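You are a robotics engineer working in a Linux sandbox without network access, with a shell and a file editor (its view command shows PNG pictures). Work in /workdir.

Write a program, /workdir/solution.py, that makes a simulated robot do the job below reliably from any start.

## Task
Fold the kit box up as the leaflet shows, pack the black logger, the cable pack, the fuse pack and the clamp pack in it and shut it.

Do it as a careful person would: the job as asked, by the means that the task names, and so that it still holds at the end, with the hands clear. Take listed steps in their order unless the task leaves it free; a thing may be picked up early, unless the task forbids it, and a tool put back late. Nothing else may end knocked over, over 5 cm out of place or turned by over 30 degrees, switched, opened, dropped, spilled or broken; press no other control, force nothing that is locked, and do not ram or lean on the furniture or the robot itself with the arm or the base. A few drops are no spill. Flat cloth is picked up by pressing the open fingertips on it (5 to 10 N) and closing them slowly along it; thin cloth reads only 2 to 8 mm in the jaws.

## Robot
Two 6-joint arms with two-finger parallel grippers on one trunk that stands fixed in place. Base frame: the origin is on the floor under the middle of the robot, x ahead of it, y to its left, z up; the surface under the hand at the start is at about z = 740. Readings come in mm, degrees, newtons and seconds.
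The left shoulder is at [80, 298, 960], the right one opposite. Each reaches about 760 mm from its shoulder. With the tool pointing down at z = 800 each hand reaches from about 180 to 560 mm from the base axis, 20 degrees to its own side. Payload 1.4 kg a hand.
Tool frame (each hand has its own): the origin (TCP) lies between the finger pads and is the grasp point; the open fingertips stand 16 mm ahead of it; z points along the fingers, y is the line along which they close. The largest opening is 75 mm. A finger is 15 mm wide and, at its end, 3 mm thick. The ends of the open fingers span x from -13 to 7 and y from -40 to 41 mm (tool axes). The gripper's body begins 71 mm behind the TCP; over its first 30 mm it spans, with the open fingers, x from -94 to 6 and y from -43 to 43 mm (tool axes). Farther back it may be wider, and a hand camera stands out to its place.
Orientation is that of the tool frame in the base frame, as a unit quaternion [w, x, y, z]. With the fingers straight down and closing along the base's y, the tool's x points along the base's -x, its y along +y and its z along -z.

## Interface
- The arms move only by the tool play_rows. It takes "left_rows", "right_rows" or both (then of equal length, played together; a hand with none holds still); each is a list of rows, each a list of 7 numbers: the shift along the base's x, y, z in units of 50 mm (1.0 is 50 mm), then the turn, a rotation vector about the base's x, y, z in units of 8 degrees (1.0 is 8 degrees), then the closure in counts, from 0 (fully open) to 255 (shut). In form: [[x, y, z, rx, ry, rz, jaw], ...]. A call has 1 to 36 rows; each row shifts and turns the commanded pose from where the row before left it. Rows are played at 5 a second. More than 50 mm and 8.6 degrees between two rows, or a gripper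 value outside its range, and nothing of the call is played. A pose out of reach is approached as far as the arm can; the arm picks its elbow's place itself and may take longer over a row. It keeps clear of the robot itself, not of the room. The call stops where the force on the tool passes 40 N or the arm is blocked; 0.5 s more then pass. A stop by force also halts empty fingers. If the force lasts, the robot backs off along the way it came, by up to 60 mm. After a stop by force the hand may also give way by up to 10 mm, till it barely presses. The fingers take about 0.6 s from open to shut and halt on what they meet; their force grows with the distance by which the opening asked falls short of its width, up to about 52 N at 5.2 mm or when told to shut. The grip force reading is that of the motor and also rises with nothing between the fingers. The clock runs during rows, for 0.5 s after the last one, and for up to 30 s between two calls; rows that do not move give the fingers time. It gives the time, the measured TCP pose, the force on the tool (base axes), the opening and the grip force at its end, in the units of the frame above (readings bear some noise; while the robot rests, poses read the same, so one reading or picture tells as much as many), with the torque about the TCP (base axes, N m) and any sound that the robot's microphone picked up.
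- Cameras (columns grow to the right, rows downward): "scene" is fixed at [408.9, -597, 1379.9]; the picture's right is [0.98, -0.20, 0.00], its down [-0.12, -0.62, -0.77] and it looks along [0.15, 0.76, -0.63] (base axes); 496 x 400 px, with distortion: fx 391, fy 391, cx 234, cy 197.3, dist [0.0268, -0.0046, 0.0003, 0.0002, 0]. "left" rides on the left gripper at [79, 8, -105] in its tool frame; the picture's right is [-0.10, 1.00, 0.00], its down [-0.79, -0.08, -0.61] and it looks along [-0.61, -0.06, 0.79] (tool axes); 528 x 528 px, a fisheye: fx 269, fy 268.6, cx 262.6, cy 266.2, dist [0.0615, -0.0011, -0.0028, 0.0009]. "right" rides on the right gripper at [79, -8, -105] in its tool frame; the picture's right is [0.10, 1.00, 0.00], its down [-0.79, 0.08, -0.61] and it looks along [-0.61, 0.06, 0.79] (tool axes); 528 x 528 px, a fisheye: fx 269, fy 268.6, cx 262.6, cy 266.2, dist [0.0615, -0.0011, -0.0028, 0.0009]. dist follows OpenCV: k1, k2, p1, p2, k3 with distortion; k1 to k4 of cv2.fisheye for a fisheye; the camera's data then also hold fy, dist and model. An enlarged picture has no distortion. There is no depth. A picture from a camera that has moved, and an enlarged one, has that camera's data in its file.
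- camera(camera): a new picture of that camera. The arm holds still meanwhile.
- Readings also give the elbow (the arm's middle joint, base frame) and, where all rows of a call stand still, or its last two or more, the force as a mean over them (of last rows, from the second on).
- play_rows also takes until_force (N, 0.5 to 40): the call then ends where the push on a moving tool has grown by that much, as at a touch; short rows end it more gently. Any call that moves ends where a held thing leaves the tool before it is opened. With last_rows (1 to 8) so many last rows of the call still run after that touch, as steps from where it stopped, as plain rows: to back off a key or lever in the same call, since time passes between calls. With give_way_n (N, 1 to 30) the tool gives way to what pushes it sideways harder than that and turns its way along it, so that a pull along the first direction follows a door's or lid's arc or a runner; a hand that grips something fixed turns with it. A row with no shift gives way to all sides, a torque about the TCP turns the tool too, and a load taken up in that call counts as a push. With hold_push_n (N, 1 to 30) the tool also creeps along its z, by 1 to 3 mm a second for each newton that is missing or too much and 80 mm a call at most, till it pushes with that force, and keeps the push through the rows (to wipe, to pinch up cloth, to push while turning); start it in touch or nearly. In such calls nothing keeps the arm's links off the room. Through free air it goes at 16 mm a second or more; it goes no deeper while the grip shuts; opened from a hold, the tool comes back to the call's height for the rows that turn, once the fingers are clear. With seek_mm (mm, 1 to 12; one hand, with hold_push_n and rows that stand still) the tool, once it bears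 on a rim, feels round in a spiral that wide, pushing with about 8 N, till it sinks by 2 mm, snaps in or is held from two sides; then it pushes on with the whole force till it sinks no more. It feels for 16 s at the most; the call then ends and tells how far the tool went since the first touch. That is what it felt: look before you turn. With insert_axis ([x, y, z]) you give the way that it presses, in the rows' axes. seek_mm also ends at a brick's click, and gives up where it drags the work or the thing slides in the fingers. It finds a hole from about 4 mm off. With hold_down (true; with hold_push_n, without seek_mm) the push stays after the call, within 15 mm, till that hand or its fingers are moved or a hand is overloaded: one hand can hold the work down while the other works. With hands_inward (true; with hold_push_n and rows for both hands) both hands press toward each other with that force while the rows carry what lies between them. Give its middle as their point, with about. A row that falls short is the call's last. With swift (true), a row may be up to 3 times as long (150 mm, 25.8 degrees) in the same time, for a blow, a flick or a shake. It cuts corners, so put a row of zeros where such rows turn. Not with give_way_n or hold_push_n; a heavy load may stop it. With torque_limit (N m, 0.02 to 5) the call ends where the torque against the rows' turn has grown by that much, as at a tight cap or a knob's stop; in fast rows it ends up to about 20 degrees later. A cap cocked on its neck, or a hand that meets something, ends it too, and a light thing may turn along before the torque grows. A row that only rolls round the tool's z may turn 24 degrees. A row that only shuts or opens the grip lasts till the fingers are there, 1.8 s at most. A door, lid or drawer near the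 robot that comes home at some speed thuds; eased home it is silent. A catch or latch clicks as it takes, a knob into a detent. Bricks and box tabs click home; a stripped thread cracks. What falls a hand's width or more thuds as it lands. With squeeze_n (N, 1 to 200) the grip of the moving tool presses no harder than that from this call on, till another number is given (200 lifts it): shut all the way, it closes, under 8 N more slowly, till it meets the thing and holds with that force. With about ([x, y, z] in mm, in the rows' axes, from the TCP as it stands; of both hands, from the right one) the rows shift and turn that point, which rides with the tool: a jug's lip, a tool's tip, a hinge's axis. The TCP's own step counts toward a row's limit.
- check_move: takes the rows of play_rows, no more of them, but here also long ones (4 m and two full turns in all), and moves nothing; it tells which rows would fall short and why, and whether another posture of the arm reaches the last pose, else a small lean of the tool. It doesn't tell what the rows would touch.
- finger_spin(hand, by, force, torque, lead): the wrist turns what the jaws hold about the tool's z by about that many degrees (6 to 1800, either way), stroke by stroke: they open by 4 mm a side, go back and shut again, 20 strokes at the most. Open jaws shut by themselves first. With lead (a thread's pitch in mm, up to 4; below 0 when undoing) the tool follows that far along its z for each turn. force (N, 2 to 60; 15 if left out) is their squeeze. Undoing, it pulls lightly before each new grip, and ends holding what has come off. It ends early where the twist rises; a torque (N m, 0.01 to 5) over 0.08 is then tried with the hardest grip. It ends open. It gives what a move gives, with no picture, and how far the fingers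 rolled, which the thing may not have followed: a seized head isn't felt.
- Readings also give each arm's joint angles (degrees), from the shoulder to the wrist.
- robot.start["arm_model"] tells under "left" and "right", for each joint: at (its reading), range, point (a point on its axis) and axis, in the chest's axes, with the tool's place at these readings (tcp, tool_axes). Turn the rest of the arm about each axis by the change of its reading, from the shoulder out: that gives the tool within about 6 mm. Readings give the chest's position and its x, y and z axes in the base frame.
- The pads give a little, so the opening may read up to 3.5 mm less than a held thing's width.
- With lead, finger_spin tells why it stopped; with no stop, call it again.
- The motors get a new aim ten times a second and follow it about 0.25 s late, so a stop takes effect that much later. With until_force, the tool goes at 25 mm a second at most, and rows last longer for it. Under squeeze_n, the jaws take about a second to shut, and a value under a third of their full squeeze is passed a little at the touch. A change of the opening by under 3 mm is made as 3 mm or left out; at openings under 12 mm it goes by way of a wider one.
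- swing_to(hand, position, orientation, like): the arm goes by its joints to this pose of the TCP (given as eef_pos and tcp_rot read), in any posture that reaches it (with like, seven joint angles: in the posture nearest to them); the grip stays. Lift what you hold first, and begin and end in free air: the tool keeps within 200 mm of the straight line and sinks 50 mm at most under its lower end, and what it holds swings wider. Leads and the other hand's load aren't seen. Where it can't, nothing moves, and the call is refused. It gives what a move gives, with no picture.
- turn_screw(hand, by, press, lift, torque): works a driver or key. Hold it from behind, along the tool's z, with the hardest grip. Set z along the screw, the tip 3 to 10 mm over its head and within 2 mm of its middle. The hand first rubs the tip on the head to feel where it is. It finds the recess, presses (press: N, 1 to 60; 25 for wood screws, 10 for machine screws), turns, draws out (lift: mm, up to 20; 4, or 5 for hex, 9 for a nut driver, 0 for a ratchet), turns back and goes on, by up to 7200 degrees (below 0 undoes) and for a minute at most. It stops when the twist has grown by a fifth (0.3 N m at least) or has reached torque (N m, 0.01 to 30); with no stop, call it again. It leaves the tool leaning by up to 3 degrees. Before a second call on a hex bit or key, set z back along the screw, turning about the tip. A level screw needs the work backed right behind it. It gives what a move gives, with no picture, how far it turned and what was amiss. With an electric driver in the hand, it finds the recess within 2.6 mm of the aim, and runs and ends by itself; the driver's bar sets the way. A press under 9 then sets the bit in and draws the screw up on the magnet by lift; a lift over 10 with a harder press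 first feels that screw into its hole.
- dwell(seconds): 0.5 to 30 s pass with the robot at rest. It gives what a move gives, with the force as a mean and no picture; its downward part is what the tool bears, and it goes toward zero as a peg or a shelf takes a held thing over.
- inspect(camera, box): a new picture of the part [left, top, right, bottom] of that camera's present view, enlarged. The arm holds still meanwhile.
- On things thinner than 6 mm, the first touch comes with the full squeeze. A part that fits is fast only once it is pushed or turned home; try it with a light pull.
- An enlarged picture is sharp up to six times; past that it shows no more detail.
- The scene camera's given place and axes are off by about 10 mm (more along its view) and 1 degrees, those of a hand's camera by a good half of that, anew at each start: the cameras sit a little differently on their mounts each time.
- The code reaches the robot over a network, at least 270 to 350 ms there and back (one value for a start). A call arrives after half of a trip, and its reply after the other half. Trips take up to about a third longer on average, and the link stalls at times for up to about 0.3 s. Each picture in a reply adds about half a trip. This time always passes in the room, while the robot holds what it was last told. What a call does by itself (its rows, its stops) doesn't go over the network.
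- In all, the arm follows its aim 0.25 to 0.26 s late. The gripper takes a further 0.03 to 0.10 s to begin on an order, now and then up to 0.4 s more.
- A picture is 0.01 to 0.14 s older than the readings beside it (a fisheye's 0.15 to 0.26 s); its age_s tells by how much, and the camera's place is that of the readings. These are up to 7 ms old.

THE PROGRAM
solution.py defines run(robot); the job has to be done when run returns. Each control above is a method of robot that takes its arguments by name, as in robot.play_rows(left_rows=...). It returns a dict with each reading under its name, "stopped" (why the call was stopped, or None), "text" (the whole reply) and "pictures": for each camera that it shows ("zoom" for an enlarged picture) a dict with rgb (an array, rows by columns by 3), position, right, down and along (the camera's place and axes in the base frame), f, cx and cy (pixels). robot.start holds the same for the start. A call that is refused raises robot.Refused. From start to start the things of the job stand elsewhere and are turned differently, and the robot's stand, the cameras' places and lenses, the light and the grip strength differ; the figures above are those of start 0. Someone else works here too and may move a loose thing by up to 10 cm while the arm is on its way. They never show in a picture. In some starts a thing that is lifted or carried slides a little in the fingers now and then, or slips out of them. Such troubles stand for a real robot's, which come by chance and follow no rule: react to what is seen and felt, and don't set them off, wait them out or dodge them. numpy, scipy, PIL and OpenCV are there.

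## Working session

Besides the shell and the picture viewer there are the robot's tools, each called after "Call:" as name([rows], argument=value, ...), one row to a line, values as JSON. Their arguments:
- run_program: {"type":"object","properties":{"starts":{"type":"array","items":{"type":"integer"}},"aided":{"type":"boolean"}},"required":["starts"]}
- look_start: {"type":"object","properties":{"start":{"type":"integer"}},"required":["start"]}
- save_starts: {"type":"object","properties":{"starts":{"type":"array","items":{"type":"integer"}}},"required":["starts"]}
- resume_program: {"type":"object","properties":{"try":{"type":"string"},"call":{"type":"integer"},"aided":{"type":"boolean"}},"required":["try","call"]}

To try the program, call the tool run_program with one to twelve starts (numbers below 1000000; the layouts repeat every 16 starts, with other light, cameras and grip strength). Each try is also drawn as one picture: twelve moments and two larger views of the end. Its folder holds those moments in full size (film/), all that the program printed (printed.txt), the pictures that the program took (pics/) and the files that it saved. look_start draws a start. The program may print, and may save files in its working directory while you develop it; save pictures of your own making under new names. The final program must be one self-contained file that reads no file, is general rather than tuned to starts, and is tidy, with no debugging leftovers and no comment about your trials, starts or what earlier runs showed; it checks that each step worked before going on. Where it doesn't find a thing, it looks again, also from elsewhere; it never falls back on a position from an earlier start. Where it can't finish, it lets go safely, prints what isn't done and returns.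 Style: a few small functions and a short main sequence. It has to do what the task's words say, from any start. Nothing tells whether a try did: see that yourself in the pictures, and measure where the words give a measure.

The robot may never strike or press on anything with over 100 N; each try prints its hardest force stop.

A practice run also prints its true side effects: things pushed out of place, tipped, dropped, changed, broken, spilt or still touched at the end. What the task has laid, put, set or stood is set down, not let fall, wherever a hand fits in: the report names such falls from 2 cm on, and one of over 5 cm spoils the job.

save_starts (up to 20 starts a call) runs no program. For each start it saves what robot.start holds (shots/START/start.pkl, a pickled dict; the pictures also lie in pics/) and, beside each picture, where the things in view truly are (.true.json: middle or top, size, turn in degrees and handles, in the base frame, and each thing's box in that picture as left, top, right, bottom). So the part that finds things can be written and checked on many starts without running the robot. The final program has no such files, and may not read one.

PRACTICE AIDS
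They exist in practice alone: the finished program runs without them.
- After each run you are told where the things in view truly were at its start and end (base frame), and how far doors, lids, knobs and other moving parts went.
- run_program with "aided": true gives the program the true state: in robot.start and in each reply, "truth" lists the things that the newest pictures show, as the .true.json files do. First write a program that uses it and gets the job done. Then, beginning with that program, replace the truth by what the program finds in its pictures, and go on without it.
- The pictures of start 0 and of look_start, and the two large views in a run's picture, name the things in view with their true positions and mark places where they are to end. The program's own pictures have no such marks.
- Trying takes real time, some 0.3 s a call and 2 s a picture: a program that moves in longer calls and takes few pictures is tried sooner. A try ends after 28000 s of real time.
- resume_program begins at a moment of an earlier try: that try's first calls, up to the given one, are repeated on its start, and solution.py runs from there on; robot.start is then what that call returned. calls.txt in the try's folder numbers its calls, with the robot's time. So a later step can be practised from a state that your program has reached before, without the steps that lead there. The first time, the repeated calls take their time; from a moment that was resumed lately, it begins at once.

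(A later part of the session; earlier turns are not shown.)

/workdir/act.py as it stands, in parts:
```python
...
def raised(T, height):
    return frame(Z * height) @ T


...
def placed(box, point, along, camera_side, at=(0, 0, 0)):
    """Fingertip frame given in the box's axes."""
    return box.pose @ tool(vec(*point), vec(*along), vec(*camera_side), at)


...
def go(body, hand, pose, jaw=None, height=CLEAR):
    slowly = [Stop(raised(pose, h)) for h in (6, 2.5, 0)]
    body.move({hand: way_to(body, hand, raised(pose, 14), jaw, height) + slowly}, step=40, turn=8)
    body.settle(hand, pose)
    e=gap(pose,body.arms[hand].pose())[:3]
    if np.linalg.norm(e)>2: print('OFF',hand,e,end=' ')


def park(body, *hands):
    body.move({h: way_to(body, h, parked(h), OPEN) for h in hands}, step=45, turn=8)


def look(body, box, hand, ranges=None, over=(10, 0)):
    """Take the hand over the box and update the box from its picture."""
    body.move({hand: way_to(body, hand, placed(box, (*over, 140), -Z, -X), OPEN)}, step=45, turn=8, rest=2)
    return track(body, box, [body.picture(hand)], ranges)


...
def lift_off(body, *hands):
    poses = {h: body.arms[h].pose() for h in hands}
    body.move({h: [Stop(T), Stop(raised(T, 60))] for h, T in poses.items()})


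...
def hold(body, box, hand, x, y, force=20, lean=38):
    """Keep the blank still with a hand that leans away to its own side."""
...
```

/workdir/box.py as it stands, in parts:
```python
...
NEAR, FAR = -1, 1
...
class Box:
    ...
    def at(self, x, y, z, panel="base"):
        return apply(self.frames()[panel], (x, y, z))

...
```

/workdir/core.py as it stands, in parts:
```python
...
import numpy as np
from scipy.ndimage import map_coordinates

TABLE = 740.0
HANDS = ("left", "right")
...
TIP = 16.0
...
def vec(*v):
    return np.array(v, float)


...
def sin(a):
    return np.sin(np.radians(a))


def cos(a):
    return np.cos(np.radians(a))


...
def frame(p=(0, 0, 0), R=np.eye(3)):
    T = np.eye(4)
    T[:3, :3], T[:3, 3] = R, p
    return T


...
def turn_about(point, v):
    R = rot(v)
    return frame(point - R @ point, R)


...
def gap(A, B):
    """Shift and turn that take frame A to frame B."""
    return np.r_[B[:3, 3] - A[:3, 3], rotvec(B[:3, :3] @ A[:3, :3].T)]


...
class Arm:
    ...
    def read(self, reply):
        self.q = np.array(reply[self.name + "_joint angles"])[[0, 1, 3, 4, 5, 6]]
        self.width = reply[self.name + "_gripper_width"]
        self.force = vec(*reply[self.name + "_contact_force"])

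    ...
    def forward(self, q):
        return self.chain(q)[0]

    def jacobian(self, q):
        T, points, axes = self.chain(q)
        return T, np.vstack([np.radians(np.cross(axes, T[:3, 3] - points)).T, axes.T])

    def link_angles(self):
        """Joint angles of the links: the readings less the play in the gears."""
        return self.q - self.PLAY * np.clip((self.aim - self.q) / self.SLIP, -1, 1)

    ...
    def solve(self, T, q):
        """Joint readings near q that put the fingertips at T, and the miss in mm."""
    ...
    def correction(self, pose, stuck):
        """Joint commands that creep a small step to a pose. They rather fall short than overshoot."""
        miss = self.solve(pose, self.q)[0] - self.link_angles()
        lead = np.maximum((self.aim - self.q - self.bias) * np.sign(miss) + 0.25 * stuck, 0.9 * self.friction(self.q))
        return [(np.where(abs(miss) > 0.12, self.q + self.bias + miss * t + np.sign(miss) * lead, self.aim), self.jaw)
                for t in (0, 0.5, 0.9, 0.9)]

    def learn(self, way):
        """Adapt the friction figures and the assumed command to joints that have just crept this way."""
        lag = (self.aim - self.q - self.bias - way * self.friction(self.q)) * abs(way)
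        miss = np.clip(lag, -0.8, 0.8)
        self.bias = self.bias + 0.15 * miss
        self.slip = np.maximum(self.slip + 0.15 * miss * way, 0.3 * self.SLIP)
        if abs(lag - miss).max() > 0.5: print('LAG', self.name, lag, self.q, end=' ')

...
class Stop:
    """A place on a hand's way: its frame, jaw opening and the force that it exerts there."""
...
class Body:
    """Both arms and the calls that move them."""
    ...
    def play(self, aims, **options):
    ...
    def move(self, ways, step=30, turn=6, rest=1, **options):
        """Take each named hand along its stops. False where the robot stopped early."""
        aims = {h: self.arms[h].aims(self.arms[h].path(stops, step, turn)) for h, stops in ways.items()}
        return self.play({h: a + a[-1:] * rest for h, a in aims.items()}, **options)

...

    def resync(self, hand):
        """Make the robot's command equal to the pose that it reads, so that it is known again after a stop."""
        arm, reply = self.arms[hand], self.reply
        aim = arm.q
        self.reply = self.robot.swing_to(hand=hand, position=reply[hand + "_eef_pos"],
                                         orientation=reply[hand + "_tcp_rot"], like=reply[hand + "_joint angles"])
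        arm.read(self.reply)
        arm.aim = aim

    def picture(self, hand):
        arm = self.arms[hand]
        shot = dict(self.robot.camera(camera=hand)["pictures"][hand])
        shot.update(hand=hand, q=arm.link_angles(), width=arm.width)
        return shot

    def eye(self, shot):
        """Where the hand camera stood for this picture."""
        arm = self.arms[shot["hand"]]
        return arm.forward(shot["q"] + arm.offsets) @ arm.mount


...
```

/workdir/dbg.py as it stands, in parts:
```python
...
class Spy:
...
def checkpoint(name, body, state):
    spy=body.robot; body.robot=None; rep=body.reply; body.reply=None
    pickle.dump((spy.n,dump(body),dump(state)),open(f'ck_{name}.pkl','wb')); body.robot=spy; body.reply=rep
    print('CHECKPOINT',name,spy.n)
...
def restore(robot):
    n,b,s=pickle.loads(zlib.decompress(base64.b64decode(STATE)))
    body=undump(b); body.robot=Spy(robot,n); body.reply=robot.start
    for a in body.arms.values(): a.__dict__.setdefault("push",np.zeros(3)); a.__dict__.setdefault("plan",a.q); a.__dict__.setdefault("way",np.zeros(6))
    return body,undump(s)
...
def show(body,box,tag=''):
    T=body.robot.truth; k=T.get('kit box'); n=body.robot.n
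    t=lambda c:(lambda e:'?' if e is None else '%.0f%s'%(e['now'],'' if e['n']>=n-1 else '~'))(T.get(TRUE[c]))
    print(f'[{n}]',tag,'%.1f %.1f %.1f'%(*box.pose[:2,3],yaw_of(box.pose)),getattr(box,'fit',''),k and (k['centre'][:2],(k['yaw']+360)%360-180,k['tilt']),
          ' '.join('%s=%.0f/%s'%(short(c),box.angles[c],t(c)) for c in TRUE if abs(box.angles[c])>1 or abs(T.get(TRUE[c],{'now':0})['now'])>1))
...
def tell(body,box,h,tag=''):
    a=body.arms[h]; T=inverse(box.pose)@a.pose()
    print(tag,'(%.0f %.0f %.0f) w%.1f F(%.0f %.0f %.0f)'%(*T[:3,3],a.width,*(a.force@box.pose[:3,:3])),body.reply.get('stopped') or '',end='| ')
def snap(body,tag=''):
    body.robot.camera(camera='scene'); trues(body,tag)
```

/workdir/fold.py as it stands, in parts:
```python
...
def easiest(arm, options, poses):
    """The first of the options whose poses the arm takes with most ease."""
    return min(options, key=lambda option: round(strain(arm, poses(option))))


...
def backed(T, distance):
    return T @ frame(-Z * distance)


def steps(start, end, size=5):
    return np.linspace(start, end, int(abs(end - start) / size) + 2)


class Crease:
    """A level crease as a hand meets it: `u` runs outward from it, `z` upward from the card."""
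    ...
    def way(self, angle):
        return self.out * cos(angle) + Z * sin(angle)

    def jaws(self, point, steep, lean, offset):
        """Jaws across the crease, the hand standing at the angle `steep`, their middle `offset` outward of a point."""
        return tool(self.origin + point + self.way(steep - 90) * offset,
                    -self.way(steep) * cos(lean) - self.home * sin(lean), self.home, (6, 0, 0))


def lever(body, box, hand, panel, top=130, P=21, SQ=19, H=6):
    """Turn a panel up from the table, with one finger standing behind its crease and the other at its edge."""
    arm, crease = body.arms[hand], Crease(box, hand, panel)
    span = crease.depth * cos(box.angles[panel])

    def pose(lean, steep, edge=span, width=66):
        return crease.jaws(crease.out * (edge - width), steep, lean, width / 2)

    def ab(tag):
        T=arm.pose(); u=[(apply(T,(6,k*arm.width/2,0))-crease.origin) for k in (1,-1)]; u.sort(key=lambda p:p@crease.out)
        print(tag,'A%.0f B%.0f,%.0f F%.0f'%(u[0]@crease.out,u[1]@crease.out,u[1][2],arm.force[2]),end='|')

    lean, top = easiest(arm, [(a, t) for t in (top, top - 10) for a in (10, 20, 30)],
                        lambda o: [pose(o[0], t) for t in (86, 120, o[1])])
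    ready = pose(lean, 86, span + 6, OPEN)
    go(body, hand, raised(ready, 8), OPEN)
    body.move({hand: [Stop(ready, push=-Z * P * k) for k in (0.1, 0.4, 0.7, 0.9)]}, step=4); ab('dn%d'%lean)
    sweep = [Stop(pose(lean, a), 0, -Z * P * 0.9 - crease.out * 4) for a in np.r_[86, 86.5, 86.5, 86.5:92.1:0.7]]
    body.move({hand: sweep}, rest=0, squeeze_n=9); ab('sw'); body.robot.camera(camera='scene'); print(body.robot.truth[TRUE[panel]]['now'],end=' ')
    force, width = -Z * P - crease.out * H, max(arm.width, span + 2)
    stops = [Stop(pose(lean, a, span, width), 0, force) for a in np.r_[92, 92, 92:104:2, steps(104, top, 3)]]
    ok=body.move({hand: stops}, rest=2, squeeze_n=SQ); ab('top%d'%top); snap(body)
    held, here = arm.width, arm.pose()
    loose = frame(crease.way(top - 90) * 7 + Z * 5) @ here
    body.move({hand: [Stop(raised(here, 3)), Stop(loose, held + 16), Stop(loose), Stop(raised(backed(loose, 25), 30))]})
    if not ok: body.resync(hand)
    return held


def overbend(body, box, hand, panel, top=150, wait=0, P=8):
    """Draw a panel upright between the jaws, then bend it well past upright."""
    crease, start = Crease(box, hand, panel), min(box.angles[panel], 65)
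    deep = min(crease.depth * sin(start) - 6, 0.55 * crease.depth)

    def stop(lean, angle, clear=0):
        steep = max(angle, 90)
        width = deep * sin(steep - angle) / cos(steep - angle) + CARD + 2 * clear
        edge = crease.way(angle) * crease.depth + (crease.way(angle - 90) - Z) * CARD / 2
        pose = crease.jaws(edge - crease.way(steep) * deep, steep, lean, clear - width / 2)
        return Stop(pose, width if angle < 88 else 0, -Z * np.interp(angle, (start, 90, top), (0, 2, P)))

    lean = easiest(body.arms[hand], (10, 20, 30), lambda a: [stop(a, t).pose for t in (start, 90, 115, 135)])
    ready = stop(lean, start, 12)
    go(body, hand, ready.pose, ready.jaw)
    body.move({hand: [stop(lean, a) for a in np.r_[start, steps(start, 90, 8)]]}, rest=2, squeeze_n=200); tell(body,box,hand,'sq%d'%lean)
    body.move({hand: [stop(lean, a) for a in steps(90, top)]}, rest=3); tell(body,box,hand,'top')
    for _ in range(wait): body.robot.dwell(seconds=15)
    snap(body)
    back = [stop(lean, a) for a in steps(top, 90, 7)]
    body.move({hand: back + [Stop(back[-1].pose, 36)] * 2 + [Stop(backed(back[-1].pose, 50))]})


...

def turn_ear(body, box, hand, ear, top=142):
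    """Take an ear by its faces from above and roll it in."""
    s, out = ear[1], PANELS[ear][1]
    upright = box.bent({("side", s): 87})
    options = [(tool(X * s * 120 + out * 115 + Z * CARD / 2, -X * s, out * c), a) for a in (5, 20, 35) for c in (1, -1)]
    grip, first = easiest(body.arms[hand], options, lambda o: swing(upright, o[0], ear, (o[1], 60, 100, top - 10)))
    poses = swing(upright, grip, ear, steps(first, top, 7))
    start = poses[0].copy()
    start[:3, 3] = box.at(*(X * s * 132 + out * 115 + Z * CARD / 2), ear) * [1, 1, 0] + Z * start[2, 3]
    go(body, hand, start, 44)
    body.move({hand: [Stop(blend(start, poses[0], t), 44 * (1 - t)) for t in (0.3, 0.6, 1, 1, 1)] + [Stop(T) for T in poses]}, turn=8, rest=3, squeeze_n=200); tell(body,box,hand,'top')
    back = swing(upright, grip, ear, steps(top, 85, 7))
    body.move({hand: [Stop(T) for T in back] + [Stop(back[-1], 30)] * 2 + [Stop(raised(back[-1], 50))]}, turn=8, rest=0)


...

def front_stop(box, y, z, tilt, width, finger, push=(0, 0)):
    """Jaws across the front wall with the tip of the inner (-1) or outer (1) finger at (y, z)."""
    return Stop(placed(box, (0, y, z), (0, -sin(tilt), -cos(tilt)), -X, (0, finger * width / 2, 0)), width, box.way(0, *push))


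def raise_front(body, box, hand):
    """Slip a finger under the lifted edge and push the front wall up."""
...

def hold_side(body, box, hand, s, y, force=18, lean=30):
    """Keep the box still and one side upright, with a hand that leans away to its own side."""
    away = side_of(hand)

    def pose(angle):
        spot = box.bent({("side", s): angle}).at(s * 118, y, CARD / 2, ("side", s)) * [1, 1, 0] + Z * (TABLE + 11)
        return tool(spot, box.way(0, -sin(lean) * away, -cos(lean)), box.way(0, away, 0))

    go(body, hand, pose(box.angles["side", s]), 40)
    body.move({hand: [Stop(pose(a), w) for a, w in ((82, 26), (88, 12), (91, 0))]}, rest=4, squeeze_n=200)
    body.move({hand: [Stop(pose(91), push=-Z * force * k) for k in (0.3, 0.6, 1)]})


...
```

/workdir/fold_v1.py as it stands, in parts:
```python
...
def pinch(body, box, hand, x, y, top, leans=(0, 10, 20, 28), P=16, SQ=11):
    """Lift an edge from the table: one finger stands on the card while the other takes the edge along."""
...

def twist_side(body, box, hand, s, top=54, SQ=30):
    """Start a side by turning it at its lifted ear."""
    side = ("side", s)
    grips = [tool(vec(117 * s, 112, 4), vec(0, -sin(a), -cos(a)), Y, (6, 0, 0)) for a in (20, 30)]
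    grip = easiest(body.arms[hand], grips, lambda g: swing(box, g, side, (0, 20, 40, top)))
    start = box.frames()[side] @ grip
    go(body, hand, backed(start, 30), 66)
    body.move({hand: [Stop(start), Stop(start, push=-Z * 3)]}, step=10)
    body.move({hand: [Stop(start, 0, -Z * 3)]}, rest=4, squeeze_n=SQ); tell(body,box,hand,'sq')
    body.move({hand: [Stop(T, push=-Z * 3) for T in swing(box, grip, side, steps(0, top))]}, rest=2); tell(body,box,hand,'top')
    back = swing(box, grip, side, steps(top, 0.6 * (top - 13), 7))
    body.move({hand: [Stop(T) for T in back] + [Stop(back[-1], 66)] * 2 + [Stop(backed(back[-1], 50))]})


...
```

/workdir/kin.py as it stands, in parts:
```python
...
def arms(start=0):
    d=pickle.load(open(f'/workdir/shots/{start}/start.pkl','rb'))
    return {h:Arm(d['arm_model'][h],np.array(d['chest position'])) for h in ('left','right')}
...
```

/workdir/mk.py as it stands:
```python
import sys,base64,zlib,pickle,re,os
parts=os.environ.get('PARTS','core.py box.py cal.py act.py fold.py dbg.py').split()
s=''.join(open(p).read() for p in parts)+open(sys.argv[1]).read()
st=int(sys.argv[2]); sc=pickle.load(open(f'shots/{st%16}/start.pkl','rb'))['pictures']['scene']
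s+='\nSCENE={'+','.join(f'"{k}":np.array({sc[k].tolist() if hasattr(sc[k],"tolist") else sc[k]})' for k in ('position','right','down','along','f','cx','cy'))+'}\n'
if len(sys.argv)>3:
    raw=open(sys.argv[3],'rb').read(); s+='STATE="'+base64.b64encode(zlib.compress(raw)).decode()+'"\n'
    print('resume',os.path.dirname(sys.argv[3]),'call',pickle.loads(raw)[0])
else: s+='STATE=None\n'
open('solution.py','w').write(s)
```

Call:
run_program(starts=[13,2])

```text
start 13: the program ran to its end; ended at 109 s after 36 calls; force stops 0; side effects: none; picture: runs/057_start13/film.png
truly, at the start (base frame, mm): kit box middle [443.0, 120.0, 741.0], turned -173.0 degrees; black logger middle [343.0, -296.0, 749.0], turned 59.0 degrees; kit box inside top [443.0, 119.0, 743.0], turned -173.0 degrees; cable pack middle [537.0, -328.0, 749.0], turned 2.0 degrees; fuse pack middle [352.0, 429.0, 748.0], turned 20.0 degrees; clamp pack middle [482.0, 400.0, 749.0], turned -171.0 degrees; kit box right front ear middle [315.0, 218.0, 741.0], turned to -0.0 degrees (shut 90.0, open 0.0); kit box right side middle [328.0, 107.0, 741.0], turned to 0.0 degrees (shut 90.0, open 0.0); kit box right back ear middle [341.0, -3.0, 741.0], turned to 0.0 degrees (shut 90.0, open 0.0); kit box right lid wing middle [364.0, -111.0, 741.0], turned to 0.0 degrees (shut 90.0, open 0.0); kit box front wall middle [430.0, 231.0, 741.0], turned to -0.0 degrees (shut 90.0, open 0.0); kit box wall top middle [427.0, 258.0, 741.0], turned to -0.0 degrees (shut 90.0, open 0.0); kit box inner wall middle [423.0, 286.0, 741.0], turned to -0.0 degrees (shut 90.0, open 0.0); kit box back wall middle [456.0, 10.0, 741.0], turned to -0.0 degrees (shut 90.0, open 0.0); kit box lid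 middle [468.0, -96.0, 741.0], turned to 0.0 degrees (shut 90.0, open 0.0); kit box lid flap middle [480.0, -196.0, 741.0], turned to 0.0 degrees (shut 90.0, open 0.0)
truly, at the end (base frame, mm): kit box middle [443.0, 122.0, 742.0], turned -173.0 degrees; black logger middle [343.0, -296.0, 749.0], turned 59.0 degrees; kit box inside top [443.0, 120.0, 743.0], turned -173.0 degrees; cable pack middle [537.0, -328.0, 749.0], turned 2.0 degrees; fuse pack middle [352.0, 429.0, 748.0], turned 20.0 degrees; clamp pack middle [482.0, 400.0, 749.0], turned -171.0 degrees; kit box right side middle [327.0, 108.0, 742.0], turned to 0.0 degrees (shut 90.0, open 0.0); kit box right back ear middle [341.0, -2.0, 742.0], turned to 0.0 degrees (shut 90.0, open 0.0); kit box back wall middle [456.0, 11.0, 742.0], turned to -0.0 degrees (shut 90.0, open 0.0); kit box right front ear middle [314.0, 220.0, 742.0], turned to 0.0 degrees (shut 90.0, open 0.0); kit box front wall middle [430.0, 232.0, 742.0], turned to 0.0 degrees (shut 90.0, open 0.0); kit box wall top middle [427.0, 260.0, 742.0], turned to 0.0 degrees (shut 90.0, open 0.0); kit box left side middle [558.0, 135.0, 742.0], turned to -0.0 degrees (shut 90.0, open 0.0); kit box left back ear middle [571.0, 25.0, 742.0], turned to -0.0 degrees (shut 90.0, open 0.0); kit box right lid wing middle [363.0, -110.0, 741.0], turned to 0.0 degrees (shut 90.0, open 0.0); kit box lid middle [468.0, -94.0, 741.0], turned to 0.0 degrees (shut 90.0, open 0.0)
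truly, parts that move: kit box right front ear turns from 90 (shut) to 0 (open) degrees: -0 at the start, -0 to -0 on the way, 0 at the end; kit box right side turns from 90 (shut) to 0 (open) degrees: 0 at the start, 0 to 0 on the way, 0 at the end; kit box right back ear turns from 90 (shut) to 0 (open) degrees: 0 at the start, 0 to 0 on the way, 0 at the end; kit box right lid wing turns from 90 (shut) to 0 (open) degrees: 0 at the start, 0 to 0 on the way, 0 at the end; kit box front wall turns from 90 (shut) to 0 (open) degrees: -0 at the start, -0 to -0 on the way, 0 at the end; kit box wall top turns from 90 (shut) to 0 (open) degrees: -0 at the start, -0 to -0 on the way, 0 at the end; kit box inner wall turns from 90 (shut) to 0 (open) degrees: -0 at the start, -0 to -0 on the way, 0 at the end; kit box back wall turns from 90 (shut) to 0 (open) degrees: -0 at the start, -0 to -0 on the way, -0 at the end
[ 23  15 100  60  88   0] z904 mid -0.05 -0.35 -0.10  0.05  0.00 -0.10 half  0.55  1.45  1.10  0.85  1.10  0.80 | mid  0.05 -0.10 -0.25  0.05  0.10 -0.10 half  0.45  1.60  1.15  1.05  1.20  0.70
[ 23  35  85  52  78 -70] z845 mid  0.00 -0.40  0.15 -0.25 -0.10  0.00 half  0.60  2.00  0.75  1.25  1.20  0.70 | mid  0.05 -0.30  0.25 -0.25  0.15  0.00 half  0.55  1.70  0.95  1.05  1.25  0.80
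[ 23  48  62  62  78 -70] z846 mid  0.00 -0.25  0.15 -0.20  0.05  0.00 half  0.50  1.95  0.65  0.80  1.25  0.80 | mid  0.05 -0.40  0.10 -0.15  0.10 -0.15 half  0.45  2.00  1.10  1.15  1.20  0.75
[ 23  55  45  55  60 -70] z888 mid -0.05 -0.80  0.90 -0.70 -0.10 -0.05 half  0.55  2.30  0.40  1.30  1.20  0.75 | mid  0.00 -0.10 -0.05  0.00 -0.05 -0.15 half  0.50  2.50  1.55  1.70  1.25  0.55
[23 55 45 20 90  0] z956 mid  0.05 -0.45 -0.30 -0.25 -0.10 -0.05 half  0.55  1.95  0.80  0.95  1.30  0.75 | mid  0.00 -0.15 -0.40  0.20 -0.10 -0.20 half  0.50  2.05  0.60  0.90  1.20  0.90
[ 23  20 135   0 110  60] z770 mid  0.15  0.10 -0.15  0.30 -0.05 -0.15 half  0.45  1.60  0.95  1.50  1.05  0.65 | mid  0.10 -0.05  0.00 -0.30  0.10  0.05 half  0.40  1.55  0.90  1.00  1.40  0.75
[23 35 70 80 70 60] z936 mid -0.10 -0.40 -0.15  0.00 -0.15 -0.15 half  0.60  1.70  0.95  0.90  1.15  0.85 | mid  0.05 -0.30  0.10 -0.30 -0.10 -0.15 half  0.55  1.60  0.70  0.80  1.20  0.75

start 2: the program ran to its end; ended at 110 s after 36 calls; force stops 0; side effects: none; picture: runs/057_start2/film.png
truly, at the start (base frame, mm): kit box middle [436.0, 92.0, 741.0], turned -161.0 degrees; black logger middle [360.0, -265.0, 749.0], turned 119.0 degrees; kit box inside top [436.0, 91.0, 743.0], turned -161.0 degrees; cable pack middle [669.0, -349.0, 749.0], turned -16.0 degrees; fuse pack middle [467.0, 374.0, 748.0], turned 107.0 degrees; clamp pack middle [586.0, 285.0, 749.0], turned -28.0 degrees; kit box right back ear middle [363.0, -51.0, 741.0], turned to 0.0 degrees (shut 90.0, open 0.0); kit box right lid wing middle [409.0, -151.0, 741.0], turned to 0.0 degrees (shut 90.0, open 0.0); kit box right side middle [326.0, 54.0, 741.0], turned to 0.0 degrees (shut 90.0, open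 0.0); kit box right front ear middle [289.0, 160.0, 741.0], turned to -0.0 degrees (shut 90.0, open 0.0); kit box back wall middle [473.0, -13.0, 741.0], turned to -0.0 degrees (shut 90.0, open 0.0); kit box lid middle [508.0, -112.0, 741.0], turned to 0.0 degrees (shut 90.0, open 0.0); kit box front wall middle [399.0, 197.0, 741.0], turned to -0.0 degrees (shut 90.0, open 0.0); kit box wall top middle [389.0, 224.0, 741.0], turned to -0.0 degrees (shut 90.0, open 0.0); kit box inner wall middle [380.0, 250.0, 741.0], turned to -0.0 degrees (shut 90.0, open 0.0); kit box lid flap middle [542.0, -208.0, 741.0], turned to 0.0 degrees (shut 90.0, open 0.0)
truly, at the end (base frame, mm): kit box middle [437.0, 93.0, 742.0], turned -161.0 degrees; black logger middle [360.0, -265.0, 749.0], turned 119.0 degrees; kit box inside top [437.0, 92.0, 743.0], turned -161.0 degrees; cable pack middle [669.0, -349.0, 749.0], turned -16.0 degrees; fuse pack middle [467.0, 374.0, 748.0], turned 107.0 degrees; clamp pack middle [586.0, 285.0, 749.0], turned -28.0 degrees; kit box right side middle [327.0, 55.0, 742.0], turned to 0.0 degrees (shut 90.0, open 0.0); kit box front wall middle [400.0, 198.0, 742.0], turned to -0.0 degrees (shut 90.0, open 0.0); kit box right front ear middle [290.0, 161.0, 742.0], turned to 0.0 degrees (shut 90.0, open 0.0); kit box back wall middle [473.0, -12.0, 742.0], turned to -0.0 degrees (shut 90.0, open 0.0); kit box right back ear middle [364.0, -49.0, 742.0], turned to 0.0 degrees (shut 90.0, open 0.0); kit box wall top middle [391.0, 225.0, 742.0], turned to -0.1 degrees (shut 90.0, open 0.0); kit box inner wall middle [382.0, 251.0, 742.0], turned to 0.1 degrees (shut 90.0, open 0.0); kit box left side middle [546.0, 131.0, 742.0], turned to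 0.0 degrees (shut 90.0, open 0.0); kit box right lid wing middle [409.0, -150.0, 741.0], turned to 0.0 degrees (shut 90.0, open 0.0); kit box left front ear middle [509.0, 238.0, 742.0], turned to -0.0 degrees (shut 90.0, open 0.0)
truly, parts that move: kit box right back ear turns from 90 (shut) to 0 (open) degrees: 0 at the start, 0 to 0 on the way, 0 at the end; kit box right lid wing turns from 90 (shut) to 0 (open) degrees: 0 at the start, 0 to 0 on the way, 0 at the end; kit box right side turns from 90 (shut) to 0 (open) degrees: 0 at the start, 0 to 0 on the way, 0 at the end; kit box right front ear turns from 90 (shut) to 0 (open) degrees: -0 at the start, -0 to -0 on the way, 0 at the end; kit box back wall turns from 90 (shut) to 0 (open) degrees: -0 at the start, -0 to -0 on the way, -0 at the end; kit box lid turns from 90 (shut) to 0 (open) degrees: 0 at the start, 0 to 0 on the way, 0 at the end; kit box front wall turns from 90 (shut) to 0 (open) degrees: -0 at the start, -0 to -0 on the way, -0 at the end; kit box wall top turns from 90 (shut) to 0 (open) degrees: -0 at the start, -0.1 to -0 on the way, -0.1 at the end
[ 23  15 100  60  88   0] z904 mid  0.05  0.00 -0.25  0.05  0.00  0.15 half  0.55  1.50  0.75  1.25  0.90  0.75 | mid -0.05 -0.30 -0.15 -0.05  0.00 -0.20 half  0.35  1.50  1.15  1.25  0.90  0.60
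[ 23  35  85  52  78 -70] z843 mid  0.00 -0.50  0.20 -0.30  0.05 -0.10 half  0.50  1.80  0.90  1.30  0.95  0.80 | mid  0.10 -0.25 -0.05 -0.10  0.05  0.10 half  0.40  1.85  1.05  1.20  0.85  0.80
[ 23  48  62  62  78 -70] z845 mid  0.00 -0.35  0.05 -0.30 -0.10  0.10 half  0.50  2.05  0.95  1.20  0.90  0.60 | mid  0.00 -0.65  0.40 -0.50 -0.05 -0.15 half  0.40  2.05  1.30  1.50  0.95  0.85
[ 23  55  45  55  60 -70] z887 mid -0.05 -0.70  0.55 -0.60 -0.10  0.15 half  0.45  2.10  0.75  1.30  0.80  0.65 | mid  0.00 -0.40  0.00 -0.05 -0.10 -0.10 half  0.40  2.20  1.20  1.45  0.90  0.70
[23 55 45 20 90  0] z955 mid  0.05 -0.45  0.25 -0.40  0.05 -0.10 half  0.45  2.25  0.95  1.40  0.85  0.80 | mid  0.00 -0.40 -0.20 -0.05 -0.05 -0.05 half  0.40  1.90  0.60  0.95  0.95  0.75
[ 23  20 135   0 110  60] z770 mid  0.05  0.00 -0.20 -0.05  0.10  0.00 half  0.45  1.40  0.80  1.75  0.80  0.80 | mid  0.05 -0.20 -0.10 -0.05  0.00  0.05 half  0.45  1.30  0.90  1.25  0.90  0.65
[23 35 70 80 70 60] z934 mid  0.00 -0.45 -0.10 -0.15  0.10 -0.05 half  0.50  1.75  0.80  1.45  0.90  0.75 | mid -0.15 -0.40 -0.05  0.00  0.00 -0.20 half  0.45  1.70  0.95  1.20  0.80  0.90
```

```bash
cd /workdir; cp fold.py fold_v2.py
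python3 - <<'E'
s=open('core.py').read()
s=s.replace('''        miss = self.solve(pose, self.q)[0] - self.link_angles()
''','''        now, J = self.jacobian(self.link_angles() + self.offsets)
        miss = np.linalg.solve(J.T @ J + np.eye(6), J.T @ gap(now, pose))
''')
open('core.py','w').write(s)
v1=open('fold_v1.py').read(); v2=open('fold_v2.py').read()
def fn(s,name):
    a=s.index('def '+name+'('); b=s.find('\n\n\n',a); return s[a:b].rstrip()+'\n\n\n'
head=v2[:v2.index('def lever(')]
new=head+fn(v1,'pinch')+fn(v1,'twist_side')+'''def lever(body, box, hand, panel, top=145):
    """Take a started panel nearly upright, with one finger in its crease and the other at its edge."""
    crease = Crease(box, hand, panel)

    def pose(lean, steep, width=46):
        return crease.jaws(-crease.out * 2.4, steep, lean, width / 2)

    lean, top = easiest(body.arms[hand], [(a, t) for t in (top, top - 10) for a in (10, 25, 35)],
                        lambda o: [pose(o[0], t) for t in (90, 120, o[1])])
    go(body, hand, raised(pose(lean, 90, 62), 8), 62)
    stops = [Stop(pose(lean, 90, 62), push=-Z * P) for P in (0, 6, 12)]
    stops += [Stop(pose(lean, 90), 0, -Z * 12)] * 2 + [Stop(pose(lean, a), push=-Z * 12) for a in steps(90, top)]
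    body.move({hand: stops}, rest=2, squeeze_n=15); tell(body,box,hand,'lever %d %d'%(lean,top)); snap(body)
    held = body.arms[hand].width
    body.move({hand: [Stop(pose(lean, top, 64), 64)] * 2 + [Stop(backed(pose(lean, top - 20, 64), 50))]})
    return held


'''+fn(v2,'overbend')+fn(v2,'flatten')+fn(v2,'turn_ear')+fn(v2,'hold_side')+fn(v2,'let_go')+'''BOX=[0]
'''+fn(v2,'front_stop')+'''def raise_front(body, box, hand, holder, grip):
    """Tip the box, slip a finger under its front edge and push the front wall up."""
    def stop(angle, radius, force=4):
        return front_stop(box, 86.5 + radius * cos(angle), 5 + radius * sin(angle), 35, 70, 1,
                          (-force, force * cos(angle) / 4))

    def tipped(angle):
        return turn_about(box.at(0, -341, 0), box.way(angle, 0, 0)) @ grip.pose

    body.move({holder: [Stop(tipped(a)) for a in (0, 1, 2, 3, 3.6)]}); snap(body)
    go(body, hand, stop(0, 125).pose, 70); tell(body,box,hand,'at')
    body.move({hand: [stop(0, r, 0) for r in (110, 100, 93, 88)]}); tell(body,box,hand,'in'); snap(body)
    body.move({holder: [Stop(tipped(a), push=grip.push * k) for a, k in ((2, 0), (1, 0.2), (0, 0.5), (0, 1))],
               hand: [stop(a, 88, f) for a, f in ((0, 1), (2, 2), (4, 3), (6, 4))]}); snap(body)
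    body.move({hand: [stop(a, 88) for a in steps(8, 86, 6)]}); tell(body,box,hand,'up'); snap(body)
    body.move({hand: [stop(a, 90, 0) for a in (80, 65, 50)] + [Stop(raised(stop(35, 115).pose, 70))]}); snap(body)


def roll_front(body, box, hand):
    """Roll the inner wall over the ears and squeeze its tabs home."""
    def stop(y, z, width=0, push=(0, 0)):
        return front_stop(box, y + 2, z, 0, width, -1, push)

    go(body, hand, stop(168, 62).pose, 0, 130); tell(body,box,hand,'at')
    body.move({hand: [stop(y, z, 0, (-4, 0)) for y, z in ((128, 70), (105, 84), (85, 90), (70, 87))]}, step=8, rest=0); tell(body,box,hand,'up'); snap(body)
    over = [stop(84 - 36 * sin(a), 55 + 36 * cos(a), min(54, 2 * (a - 30)), (-7 * cos(a), -9 * sin(a))) for a in steps(35, 90, 7)]
    body.move({hand: over}, rest=0); tell(body,box,hand,'over'); snap(body)
    down = [stop(48 + (50 - z) / 4, z, 52 - (50 - z) / 2.5, (0, -9)) for z in steps(50, 16, 4)]
    body.move({hand: down[:5]}, rest=1); tell(body,box,hand,'half'); snap(body)
    body.move({hand: down[5:]}, rest=2); tell(body,box,hand,'down'); snap(body)
    shut = [stop(y, 16, w, (0, -4)) for y, w in zip(steps(57, 76, 3), np.linspace(36, 10, 8))]
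    body.move({hand: shut + [Stop(shut[-1].pose, 0)]}, rest=5, squeeze_n=200); tell(body,box,hand,'sq'); snap(body)
    here = body.arms[hand].pose()
    body.move({hand: [Stop(here, 40)] * 3 + [Stop(raised(here, 70))]}); snap(body)
'''
new=new.replace('''    body.move({hand: [Stop(pose(91), push=-Z * force * k) for k in (0.3, 0.6, 1)]})
''','''    return Stop(pose(91), push=-Z * force)
''').replace('def overbend(body, box, hand, panel, top=150','def overbend(body, box, hand, panel, top=152')
open('fold.py','w').write(new)
E
cat > e32.py <<'E'
def run(robot):
    body,box=restore(robot); L,R=body.arms['left'],body.arms['right']
    for s in (FAR,NEAR):
        p=('side',s); over=(10,0) if s==FAR else (-40,0)
        if s==NEAR:
            if pinch(body,box,'left',111*s,77,58)<45: return
            box.angles['front ear',s]=28
            look(body,box,'left')
            twist_side(body,box,'left',s)
            box.angles[p]=24
            look(body,box,'left',None,over); show(body,box)
            lever(body,box,'left',p)
            box.angles[p]=40
            look(body,box,'left',{p:(20,60)},over); show(body,box)
        for i in range(3):
            overbend(body,box,'left',p,152+3*i); box.angles.update({p:85,('front ear',s):0,('back ear',s):-8})
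            look(body,box,'left',{p:(20,95)},over); show(body,box)
            if box.angles[p]<60: return
            if box.angles[p]>85: break
    checkpoint('sides',body,box)
    hold(body,box,'left',0,110,10)
    for s in (FAR,NEAR):
        turn_ear(body,box,'right',('back ear',s)); box.angles['back ear',s]=76
    park(body,'right'); lift_off(body,'left')
    look(body,box,'left'); show(body,box); park(body,'left')
    hold(body,box,'right',0,-110,10)
    for s in (FAR,NEAR):
        turn_ear(body,box,'left',('front ear',s),148); box.angles['front ear',s]=80
    park(body,'left'); lift_off(body,'right'); park(body,'right')
    look(body,box,'left'); show(body,box); park(body,'left')
    checkpoint('ears',body,box)
E
python3 mk.py e32.py 13 runs/056_start13/ck_half.pkl
```

```text
resume runs/056_start13 call 101
```

Call:
resume_program(try="056_start13", call=101, aided=true)

```text
start 13: the program ran to its end; ended at 553 s after 107 calls; force stops 0; side effects: none; picture: runs/058_start13/film.png
truly, at the start (base frame, mm): kit box middle [443.0, 120.0, 741.0], turned -173.0 degrees; black logger middle [343.0, -296.0, 749.0], turned 59.0 degrees; kit box inside top [443.0, 119.0, 743.0], turned -173.0 degrees; cable pack middle [537.0, -328.0, 749.0], turned 2.0 degrees; fuse pack middle [352.0, 429.0, 748.0], turned 20.0 degrees; clamp pack middle [482.0, 400.0, 749.0], turned -171.0 degrees; kit box right front ear middle [315.0, 218.0, 741.0], turned to -0.0 degrees (shut 90.0, open 0.0); kit box right side middle [328.0, 107.0, 741.0], turned to 0.0 degrees (shut 90.0, open 0.0); kit box right back ear middle [341.0, -3.0, 741.0], turned to 0.0 degrees (shut 90.0, open 0.0); kit box right lid wing middle [364.0, -111.0, 741.0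], turned to 0.0 degrees (shut 90.0, open 0.0); kit box front wall middle [430.0, 231.0, 741.0], turned to -0.0 degrees (shut 90.0, open 0.0); kit box wall top middle [427.0, 258.0, 741.0], turned to -0.0 degrees (shut 90.0, open 0.0); kit box inner wall middle [423.0, 286.0, 741.0], turned to -0.0 degrees (shut 90.0, open 0.0); kit box back wall middle [456.0, 10.0, 741.0], turned to -0.0 degrees (shut 90.0, open 0.0); kit box lid middle [468.0, -96.0, 741.0], turned to 0.0 degrees (shut 90.0, open 0.0); kit box lid flap middle [480.0, -196.0, 741.0], turned to 0.0 degrees (shut 90.0, open 0.0)
truly, at the end (base frame, mm): kit box middle [403.0, 94.0, 741.0], turned 174.0 degrees; black logger middle [343.0, -296.0, 749.0], turned 59.0 degrees; kit box inside top [402.0, 93.0, 743.0], turned 174.0 degrees; cable pack middle [537.0, -328.0, 749.0], turned 2.0 degrees; fuse pack middle [352.0, 429.0, 748.0], turned 20.0 degrees; clamp pack middle [482.0, 400.0, 749.0], turned -171.0 degrees; kit box right front ear middle [342.0, 190.0, 772.0], turned to 78.5 degrees (shut 90.0, open 0.0); kit box lid flap middle [371.0, -223.0, 742.0], turned to 0.2 degrees (shut 90.0, open 0.0); kit box inner wall middle [419.0, 260.0, 742.0], turned to 1.0 degrees (shut 90.0, open 0.0); kit box wall top middle [416.0, 233.0, 742.0], turned to 0.1 degrees (shut 90.0, open 0.0); kit box right side middle [306.0, 104.0, 765.0], turned to 76.0 degrees (shut 90.0, open 0.0); kit box front wall middle [413.0, 205.0, 742.0], turned to 0.1 degrees (shut 90.0, open 0.0); kit box right lid wing middle [275.0, -115.0, 742.0], turned to 0.3 degrees (shut 90.0, open 0.0); kit box lid middle [381.0, -122.0, 741.0], turned to 0.0 degrees (shut 90.0, open 0.0); kit box left front ear middle [475.0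, 177.0, 768.0], turned to 77.1 degrees (shut 90.0, open 0.0); kit box right back ear middle [322.0, 12.0, 772.0], turned to 75.2 degrees (shut 90.0, open 0.0)
truly, parts that move: kit box right front ear turns from 90 (shut) to 0 (open) degrees: -0 at the start, -0.1 to 147.3 on the way, 78.5 at the end; kit box right side turns from 90 (shut) to 0 (open) degrees: 0 at the start, 0 to 135 on the way, 76 at the end; kit box right back ear turns from 90 (shut) to 0 (open) degrees: 0 at the start, -1.2 to 141.1 on the way, 75.2 at the end; kit box right lid wing turns from 90 (shut) to 0 (open) degrees: 0 at the start, 0 to 0.3 on the way, 0.3 at the end; kit box front wall turns from 90 (shut) to 0 (open) degrees: -0 at the start, -0.4 to 0.6 on the way, 0.1 at the end; kit box wall top turns from 90 (shut) to 0 (open) degrees: -0 at the start, -0 to 0.4 on the way, 0.1 at the end; kit box inner wall turns from 90 (shut) to 0 (open) degrees: -0 at the start, -0 to 1.3 on the way, 1 at the end; kit box back wall turns from 90 (shut) to 0 (open) degrees: -0 at the start, -0.3 to 2 on the way, -0 at the end
OFF left [ 5.5 -1.1  6.7] sq10 (99 24 30) w2.1 F(5 0 1) | top (71 24 19) w4.1 F(-1 -2 12) | [109]  ([400.0, 97.0, 741.0], -4.0, 0) inner=1 be-=1 s+=147 fe+=-22 be+=-21
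[112]  401.6 98.5 -2.5 (194, 237) ([404.0, 94.0], -3.0, 0) inner=0/1 be-=0/1 s+=81/81 fe+=0/-4 be+=-11/-12
OFF left [-2.   0.1 -3.4] sq10 (88 29 16) w2.1 F(6 -1 -1) | top (65 29 11) w3.2 F(-2 -1 13) | [120]  ([390.0, 99.0, 741.0], -4.0, 0) inner=1 s+=150 fe+=-33 be+=-33
[123]  409.4 94.5 -2.4 (190, 226) ([411.0, 90.0], -3.0, 0) inner=0/1 s+=87/86 fe+=0/-17 be+=-8/-22
OFF left [-2.2 -0.6 -1.4] dn (-107 115 2) w65.0 F(1 -1 18) | top (-108 98 32) w53.3 F(-3 2 13) | sq (-121 109 8) w42.8 F(-1 2 4) | top (-93 105 25) w42.8 F(-2 0 6) | [144]  401.4 92.1 -3.6 (202, 239) ([404.0, 88.0], -4.0, 0) inner=0/1 s-=22/21 fe-=27/27 s+=87/86 fe+=0/-17 be+=-8/-22
OFF left [-2.5  0.5 -1.2] lever 10 135 (-107 27 26) w34.3 F(-2 0 12) | [151]  ([403.0, 88.0, 741.0], -4.0, 0) inner=1 s-=73 fe-=27 s+=86 fe+=-17 be+=-22
[154]  404.5 92.8 -3.6 (174, 232) ([407.0, 88.0], -4.0, 0) inner=0/1 s-=37/36 fe-=28/27 s+=87/86 fe+=0/-17 be+=-8/-22
sq20 (-87 23 27) w3.1 F(-3 0 1) | top (-59 21 13) w3.2 F(-1 1 11) | [162]  ([432.0, 84.0, 741.0], -3.0, 0) inner=1 s-=135 s+=86 fe+=-17 be+=-22
[165]  401.3 98.9 -4.9 (165, 266) ([405.0, 94.0], -5.0, 0) inner=0/1 s-=92/76 fe-=0/11 be-=-11/-1 s+=86/86 fe+=0/-17 be+=-8/-22
CHECKPOINT sides 165
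LAG right [-0.  -1.  -2.  -0.2 -0.  -0. ] [ 34.9  78.5  25.2  76.5  88.3 -42. ] LAG right [-0.   1.3 -2.1  0.  -0.  -0. ] [ 34.9  76.2  23.9  76.3  88.3 -42. ] OFF right [ 3.   1.8 10.3] top (70 -57 34) w2.2 F(-1 3 1) | top (-76 -57 34) w2.2 F(-2 -1 1) | [183]  399.5 97.8 -5.5 (162, 217) ([403.0, 92.0], -6.0, 0) inner=0/1 s-=77/76 fe-=0/11 be-=76/75 s+=87/86 fe+=0/-17 be+=76/76
LAG left [-0.   1.7  0.   2.5 -0.  -0. ] [ 17.5  55.8  65.3  57.9  87.3 -74.2] LAG left [-0.  -0.7  1.5  1.4 -0.9  0.5] [ 17.5  58.5  66.3  58.4  87.1 -74.7] OFF left [ 3.9 -1.9  5.9] top (77 61 36) w2.0 F(6 1 2) | OFF left [2.6 1.  1.2] top (-78 57 32) w2.0 F(2 -2 -0) | [207]  398.5 98.3 -5.0 (176, 216) ([403.0, 94.0], -6.0, 0) s-=76/76 fe-=81/78 be-=77/75 s+=87/87 fe+=79/77 be+=76/75
CHECKPOINT ears 208
```

```bash
cd /workdir; cat > e33.py <<'E'
def run(robot):
    body,box=restore(robot); L,R=body.arms['left'],body.arms['right']
    print(L.bias,L.slip, R.bias,R.slip)
    f=lambda v:' '.join('%5.2f'%x for x in v)
    def settle(self,hand,pose,within=1.5,tries=4):
        arm, stuck = self.arms[hand], np.zeros(6)
        print('q',arm.q)
        for _ in range(tries+1):
            print('err',gap(arm.pose(), pose)[:3],'lead',f(arm.aim-arm.q))
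            if np.linalg.norm(gap(arm.pose(), pose)[:3]) < within or _==tries: break
            before = arm.q; a0=arm.aim
            self.play({hand: arm.correction(pose, stuck)})
            print('   daim',f(arm.aim-a0),'dq',f(arm.q-before))
            stuck = abs(arm.q - before) < 0.15
            arm.learn(np.sign(arm.q - before) * ~stuck)
    Body.settle=settle
    for p,c in (((91,115,75),Y),((100,30,75),Y),((40,0,20),-X)):
        go(body,'left',placed(box,p,-Z,c),44); park(body,'left')
E
python3 mk.py e33.py 13 runs/058_start13/ck_ears.pkl
```

```text
resume runs/058_start13 call 208
```

Call:
resume_program(try="058_start13", call=208, aided=true)

```text
start 13: the program ran to its end; ended at 590 s after 14 calls; force stops 0; side effects: none; picture: runs/059_start13/film.png
truly, at the start (base frame, mm): kit box middle [443.0, 120.0, 741.0], turned -173.0 degrees; black logger middle [343.0, -296.0, 749.0], turned 59.0 degrees; kit box inside top [443.0, 119.0, 743.0], turned -173.0 degrees; cable pack middle [537.0, -328.0, 749.0], turned 2.0 degrees; fuse pack middle [352.0, 429.0, 748.0], turned 20.0 degrees; clamp pack middle [482.0, 400.0, 749.0], turned -171.0 degrees; kit box right front ear middle [315.0, 218.0, 741.0], turned to -0.0 degrees (shut 90.0, open 0.0); kit box right side middle [328.0, 107.0, 741.0], turned to 0.0 degrees (shut 90.0, open 0.0); kit box right back ear middle [341.0, -3.0, 741.0], turned to 0.0 degrees (shut 90.0, open 0.0); kit box right lid wing middle [364.0, -111.0, 741.0], turned to 0.0 degrees (shut 90.0, open 0.0); kit box front wall middle [430.0, 231.0, 741.0], turned to -0.0 degrees (shut 90.0, open 0.0); kit box wall top middle [427.0, 258.0, 741.0], turned to -0.0 degrees (shut 90.0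, open 0.0); kit box inner wall middle [423.0, 286.0, 741.0], turned to -0.0 degrees (shut 90.0, open 0.0); kit box back wall middle [456.0, 10.0, 741.0], turned to -0.0 degrees (shut 90.0, open 0.0); kit box lid middle [468.0, -96.0, 741.0], turned to 0.0 degrees (shut 90.0, open 0.0); kit box lid flap middle [480.0, -196.0, 741.0], turned to 0.0 degrees (shut 90.0, open 0.0)
truly, at the end (base frame, mm): kit box middle [403.0, 94.0, 741.0], turned 174.0 degrees; black logger middle [343.0, -296.0, 749.0], turned 59.0 degrees; kit box inside top [402.0, 93.0, 743.0], turned 174.0 degrees; cable pack middle [537.0, -328.0, 749.0], turned 2.0 degrees; fuse pack middle [352.0, 429.0, 748.0], turned 20.0 degrees; clamp pack middle [482.0, 400.0, 749.0], turned -171.0 degrees; kit box right front ear middle [342.0, 190.0, 772.0], turned to 78.5 degrees (shut 90.0, open 0.0); kit box lid flap middle [371.0, -223.0, 742.0], turned to 0.2 degrees (shut 90.0, open 0.0); kit box inner wall middle [419.0, 260.0, 742.0], turned to 1.0 degrees (shut 90.0, open 0.0); kit box wall top middle [416.0, 233.0, 742.0], turned to 0.1 degrees (shut 90.0, open 0.0); kit box right side middle [306.0, 104.0, 765.0], turned to 76.0 degrees (shut 90.0, open 0.0); kit box front wall middle [413.0, 205.0, 742.0], turned to 0.1 degrees (shut 90.0, open 0.0); kit box right lid wing middle [275.0, -115.0, 742.0], turned to 0.3 degrees (shut 90.0, open 0.0); kit box left front ear middle [475.0, 177.0, 768.0], turned to 77.1 degrees (shut 90.0, open 0.0); kit box lid middle [381.0, -122.0, 741.0], turned to 0.0 degrees (shut 90.0, open 0.0); kit box right back ear middle [322.0, 12.0, 772.0], turned to 75.2 degrees (shut 90.0, open 0.0)
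truly, parts that move: kit box right front ear turns from 90 (shut) to 0 (open) degrees: -0 at the start, -0.1 to 147.3 on the way, 78.5 at the end; kit box right side turns from 90 (shut) to 0 (open) degrees: 0 at the start, 0 to 135 on the way, 76 at the end; kit box right back ear turns from 90 (shut) to 0 (open) degrees: 0 at the start, -1.2 to 141.1 on the way, 75.2 at the end; kit box right lid wing turns from 90 (shut) to 0 (open) degrees: 0 at the start, 0 to 0.3 on the way, 0.3 at the end; kit box front wall turns from 90 (shut) to 0 (open) degrees: -0 at the start, -0 to 0.6 on the way, 0.1 at the end; kit box wall top turns from 90 (shut) to 0 (open) degrees: -0 at the start, -0 to 0.4 on the way, 0.1 at the end; kit box inner wall turns from 90 (shut) to 0 (open) degrees: -0 at the start, -0 to 1.3 on the way, 1 at the end; kit box back wall turns from 90 (shut) to 0 (open) degrees: -0 at the start, -0.2 to 2 on the way, -0 at the end
[-0.1 -0.4  0.8 -0.3 -0.1  0. ] [0.6 1.5 0.6 0.6 1.1 0.4] [-0.  -0.  -0.1  0.  -0.   0.1] [0.3 1.1 0.6 1.  1.  1. ]
q [ 17.8  48.2  71.5  59.9  87.  -78.1]
err [3.4 0.2 2.7] lead -0.05  1.04  1.46 -1.36 -0.32 -0.73
   daim  0.00 -3.46 -1.47 -0.20  1.26 -0.33 dq -0.10 -0.20 -0.70  0.10  0.20 -0.30
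err [-0.3 -0.  -0.2] lead  0.05 -2.21  0.69 -1.66  0.74 -0.76
q [ 27.3  58.9  52.2  68.9  86.7 -68.6]
err [3.2 1.3 5.6] lead -0.06  0.04  3.12 -2.29  0.21 -0.81
   daim -0.74 -2.87 -2.86  0.00  0.85 -0.33 dq -0.30 -0.20 -1.20 -0.70  0.20 -0.40
err [-6.3  3.7  0.2] lead -0.50 -2.63  1.46 -1.59  0.87 -0.74
   daim  0.00 -0.33  0.69  2.66  0.15  0.00 dq  0.00  0.00 -0.10  0.80  0.00  0.00
err [-4.1  2.6 -0.4] lead -0.50 -2.96  2.25  0.26  1.02 -0.74
   daim  0.00 -0.44  0.76  0.47  0.40  0.00 dq -0.10 -0.60  1.70  0.40  0.00 -0.20
err [ 3.2 -2.1  1.6] lead -0.40 -2.79  1.31  0.33  1.41 -0.54
   daim  0.00  0.00 -0.94 -1.82  0.36  0.00 dq  0.00 -0.10 -0.30 -0.20  0.20  0.10
err [ 1.3 -1.9 -0.4] lead -0.40 -2.69  0.67 -1.29  1.58 -0.64
OFF left [-1.3  1.9  0.4] q [26.5 55.8 70.6 52.6 86.7 19.4]
err [3.2 1.  2.8] lead -0.12  1.55  0.57 -0.59  0.12  0.51
   daim -0.69 -4.12 -0.21  0.00  1.02  0.23 dq -0.20 -0.30  0.10 -0.10  0.20  0.20
err [ 2.6 -0.   2.7] lead -0.61 -2.27  0.25 -0.49  0.94  0.55
   daim  0.00 -0.24 -0.48  0.00  0.00  0.15 dq  0.00 -0.20  0.00 -0.10  0.00  0.10
err [1.9 0.4 1.6] lead -0.61 -2.31 -0.22 -0.39  0.94  0.60
   daim  0.00 -0.11 -0.42  0.00  0.37  0.36 dq  0.00 -0.10 -0.20  0.00  0.30  0.40
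err [0.2 0.5 0.3] lead -0.61 -2.32 -0.44 -0.39  1.01  0.56
```

```bash
cd /workdir; python3 - <<'E'
s=open('core.py').read()
a=s.index('    def resync'); b=s.index('    def picture')
s=s[:a]+'''    def resync(self, hand):
        """Command the pose that the hand has, so that its command is known exactly."""
        arm = self.arms[hand]
        arm.aim, arm.push, tcp = arm.q, np.zeros(3), arm.forward(arm.q) @ frame(-Z * TIP)
        self.reply = self.robot.swing_to(hand=hand, position=tcp[:3, 3].tolist(), like=self.reply[hand + "_joint angles"],
                                         orientation=np.roll(Rotation.from_matrix(tcp[:3, :3]).as_quat(), 1).tolist())
        arm.read(self.reply)

'''+s[b:]
s=s.replace("from scipy.ndimage import map_coordinates\n","from scipy.ndimage import map_coordinates\nfrom scipy.spatial.transform import Rotation\n")
open('core.py','w').write(s)
E
cat > e31.py <<'E'
def lagtest(body,h,q):
    L=body.arms[h]; out=[]; q=np.array(q,float)
    n=int(abs(q-L.q).max()/7)+1
    body.play({h:[(L.q+(q-L.q)*t,75) for t in np.arange(1,n+1)/n]})
    for s,pat in ((1,np.ones(6)),(-1,np.ones(6)),(1,vec(1,1,-1,1,-1,1)),(-1,vec(1,1,-1,1,-1,1))):
        body.play({h:[(q+s*k*pat,75) for k in (-4,-4,-4,-2,0,1,2,2.4,2.7,3,3.2,3.4,3.4)]}); out.append(L.aim-L.q)
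    f=lambda v:' '.join('%5.2f'%x for x in v)
    print(q.astype(int),'mid',f(np.mean(out,0)),'half',f((out[0]-out[1])/2),'|',f((out[2]-out[3])/2*pat))
def run(robot):
    body=Body(Spy(robot)); park(body,'left','right')
    for h in HANDS:
        body.resync(h)
        for q in ((23,15,100,60,88,0),(23,35,85,52,78,-70),(23,55,45,55,60,-70),(23,60,35,55,90,0),(23,18,130,10,110,60)):
            lagtest(body,h,q)
        park(body,h)
E
python3 mk.py e31.py 13
```

```text
(no output)
```

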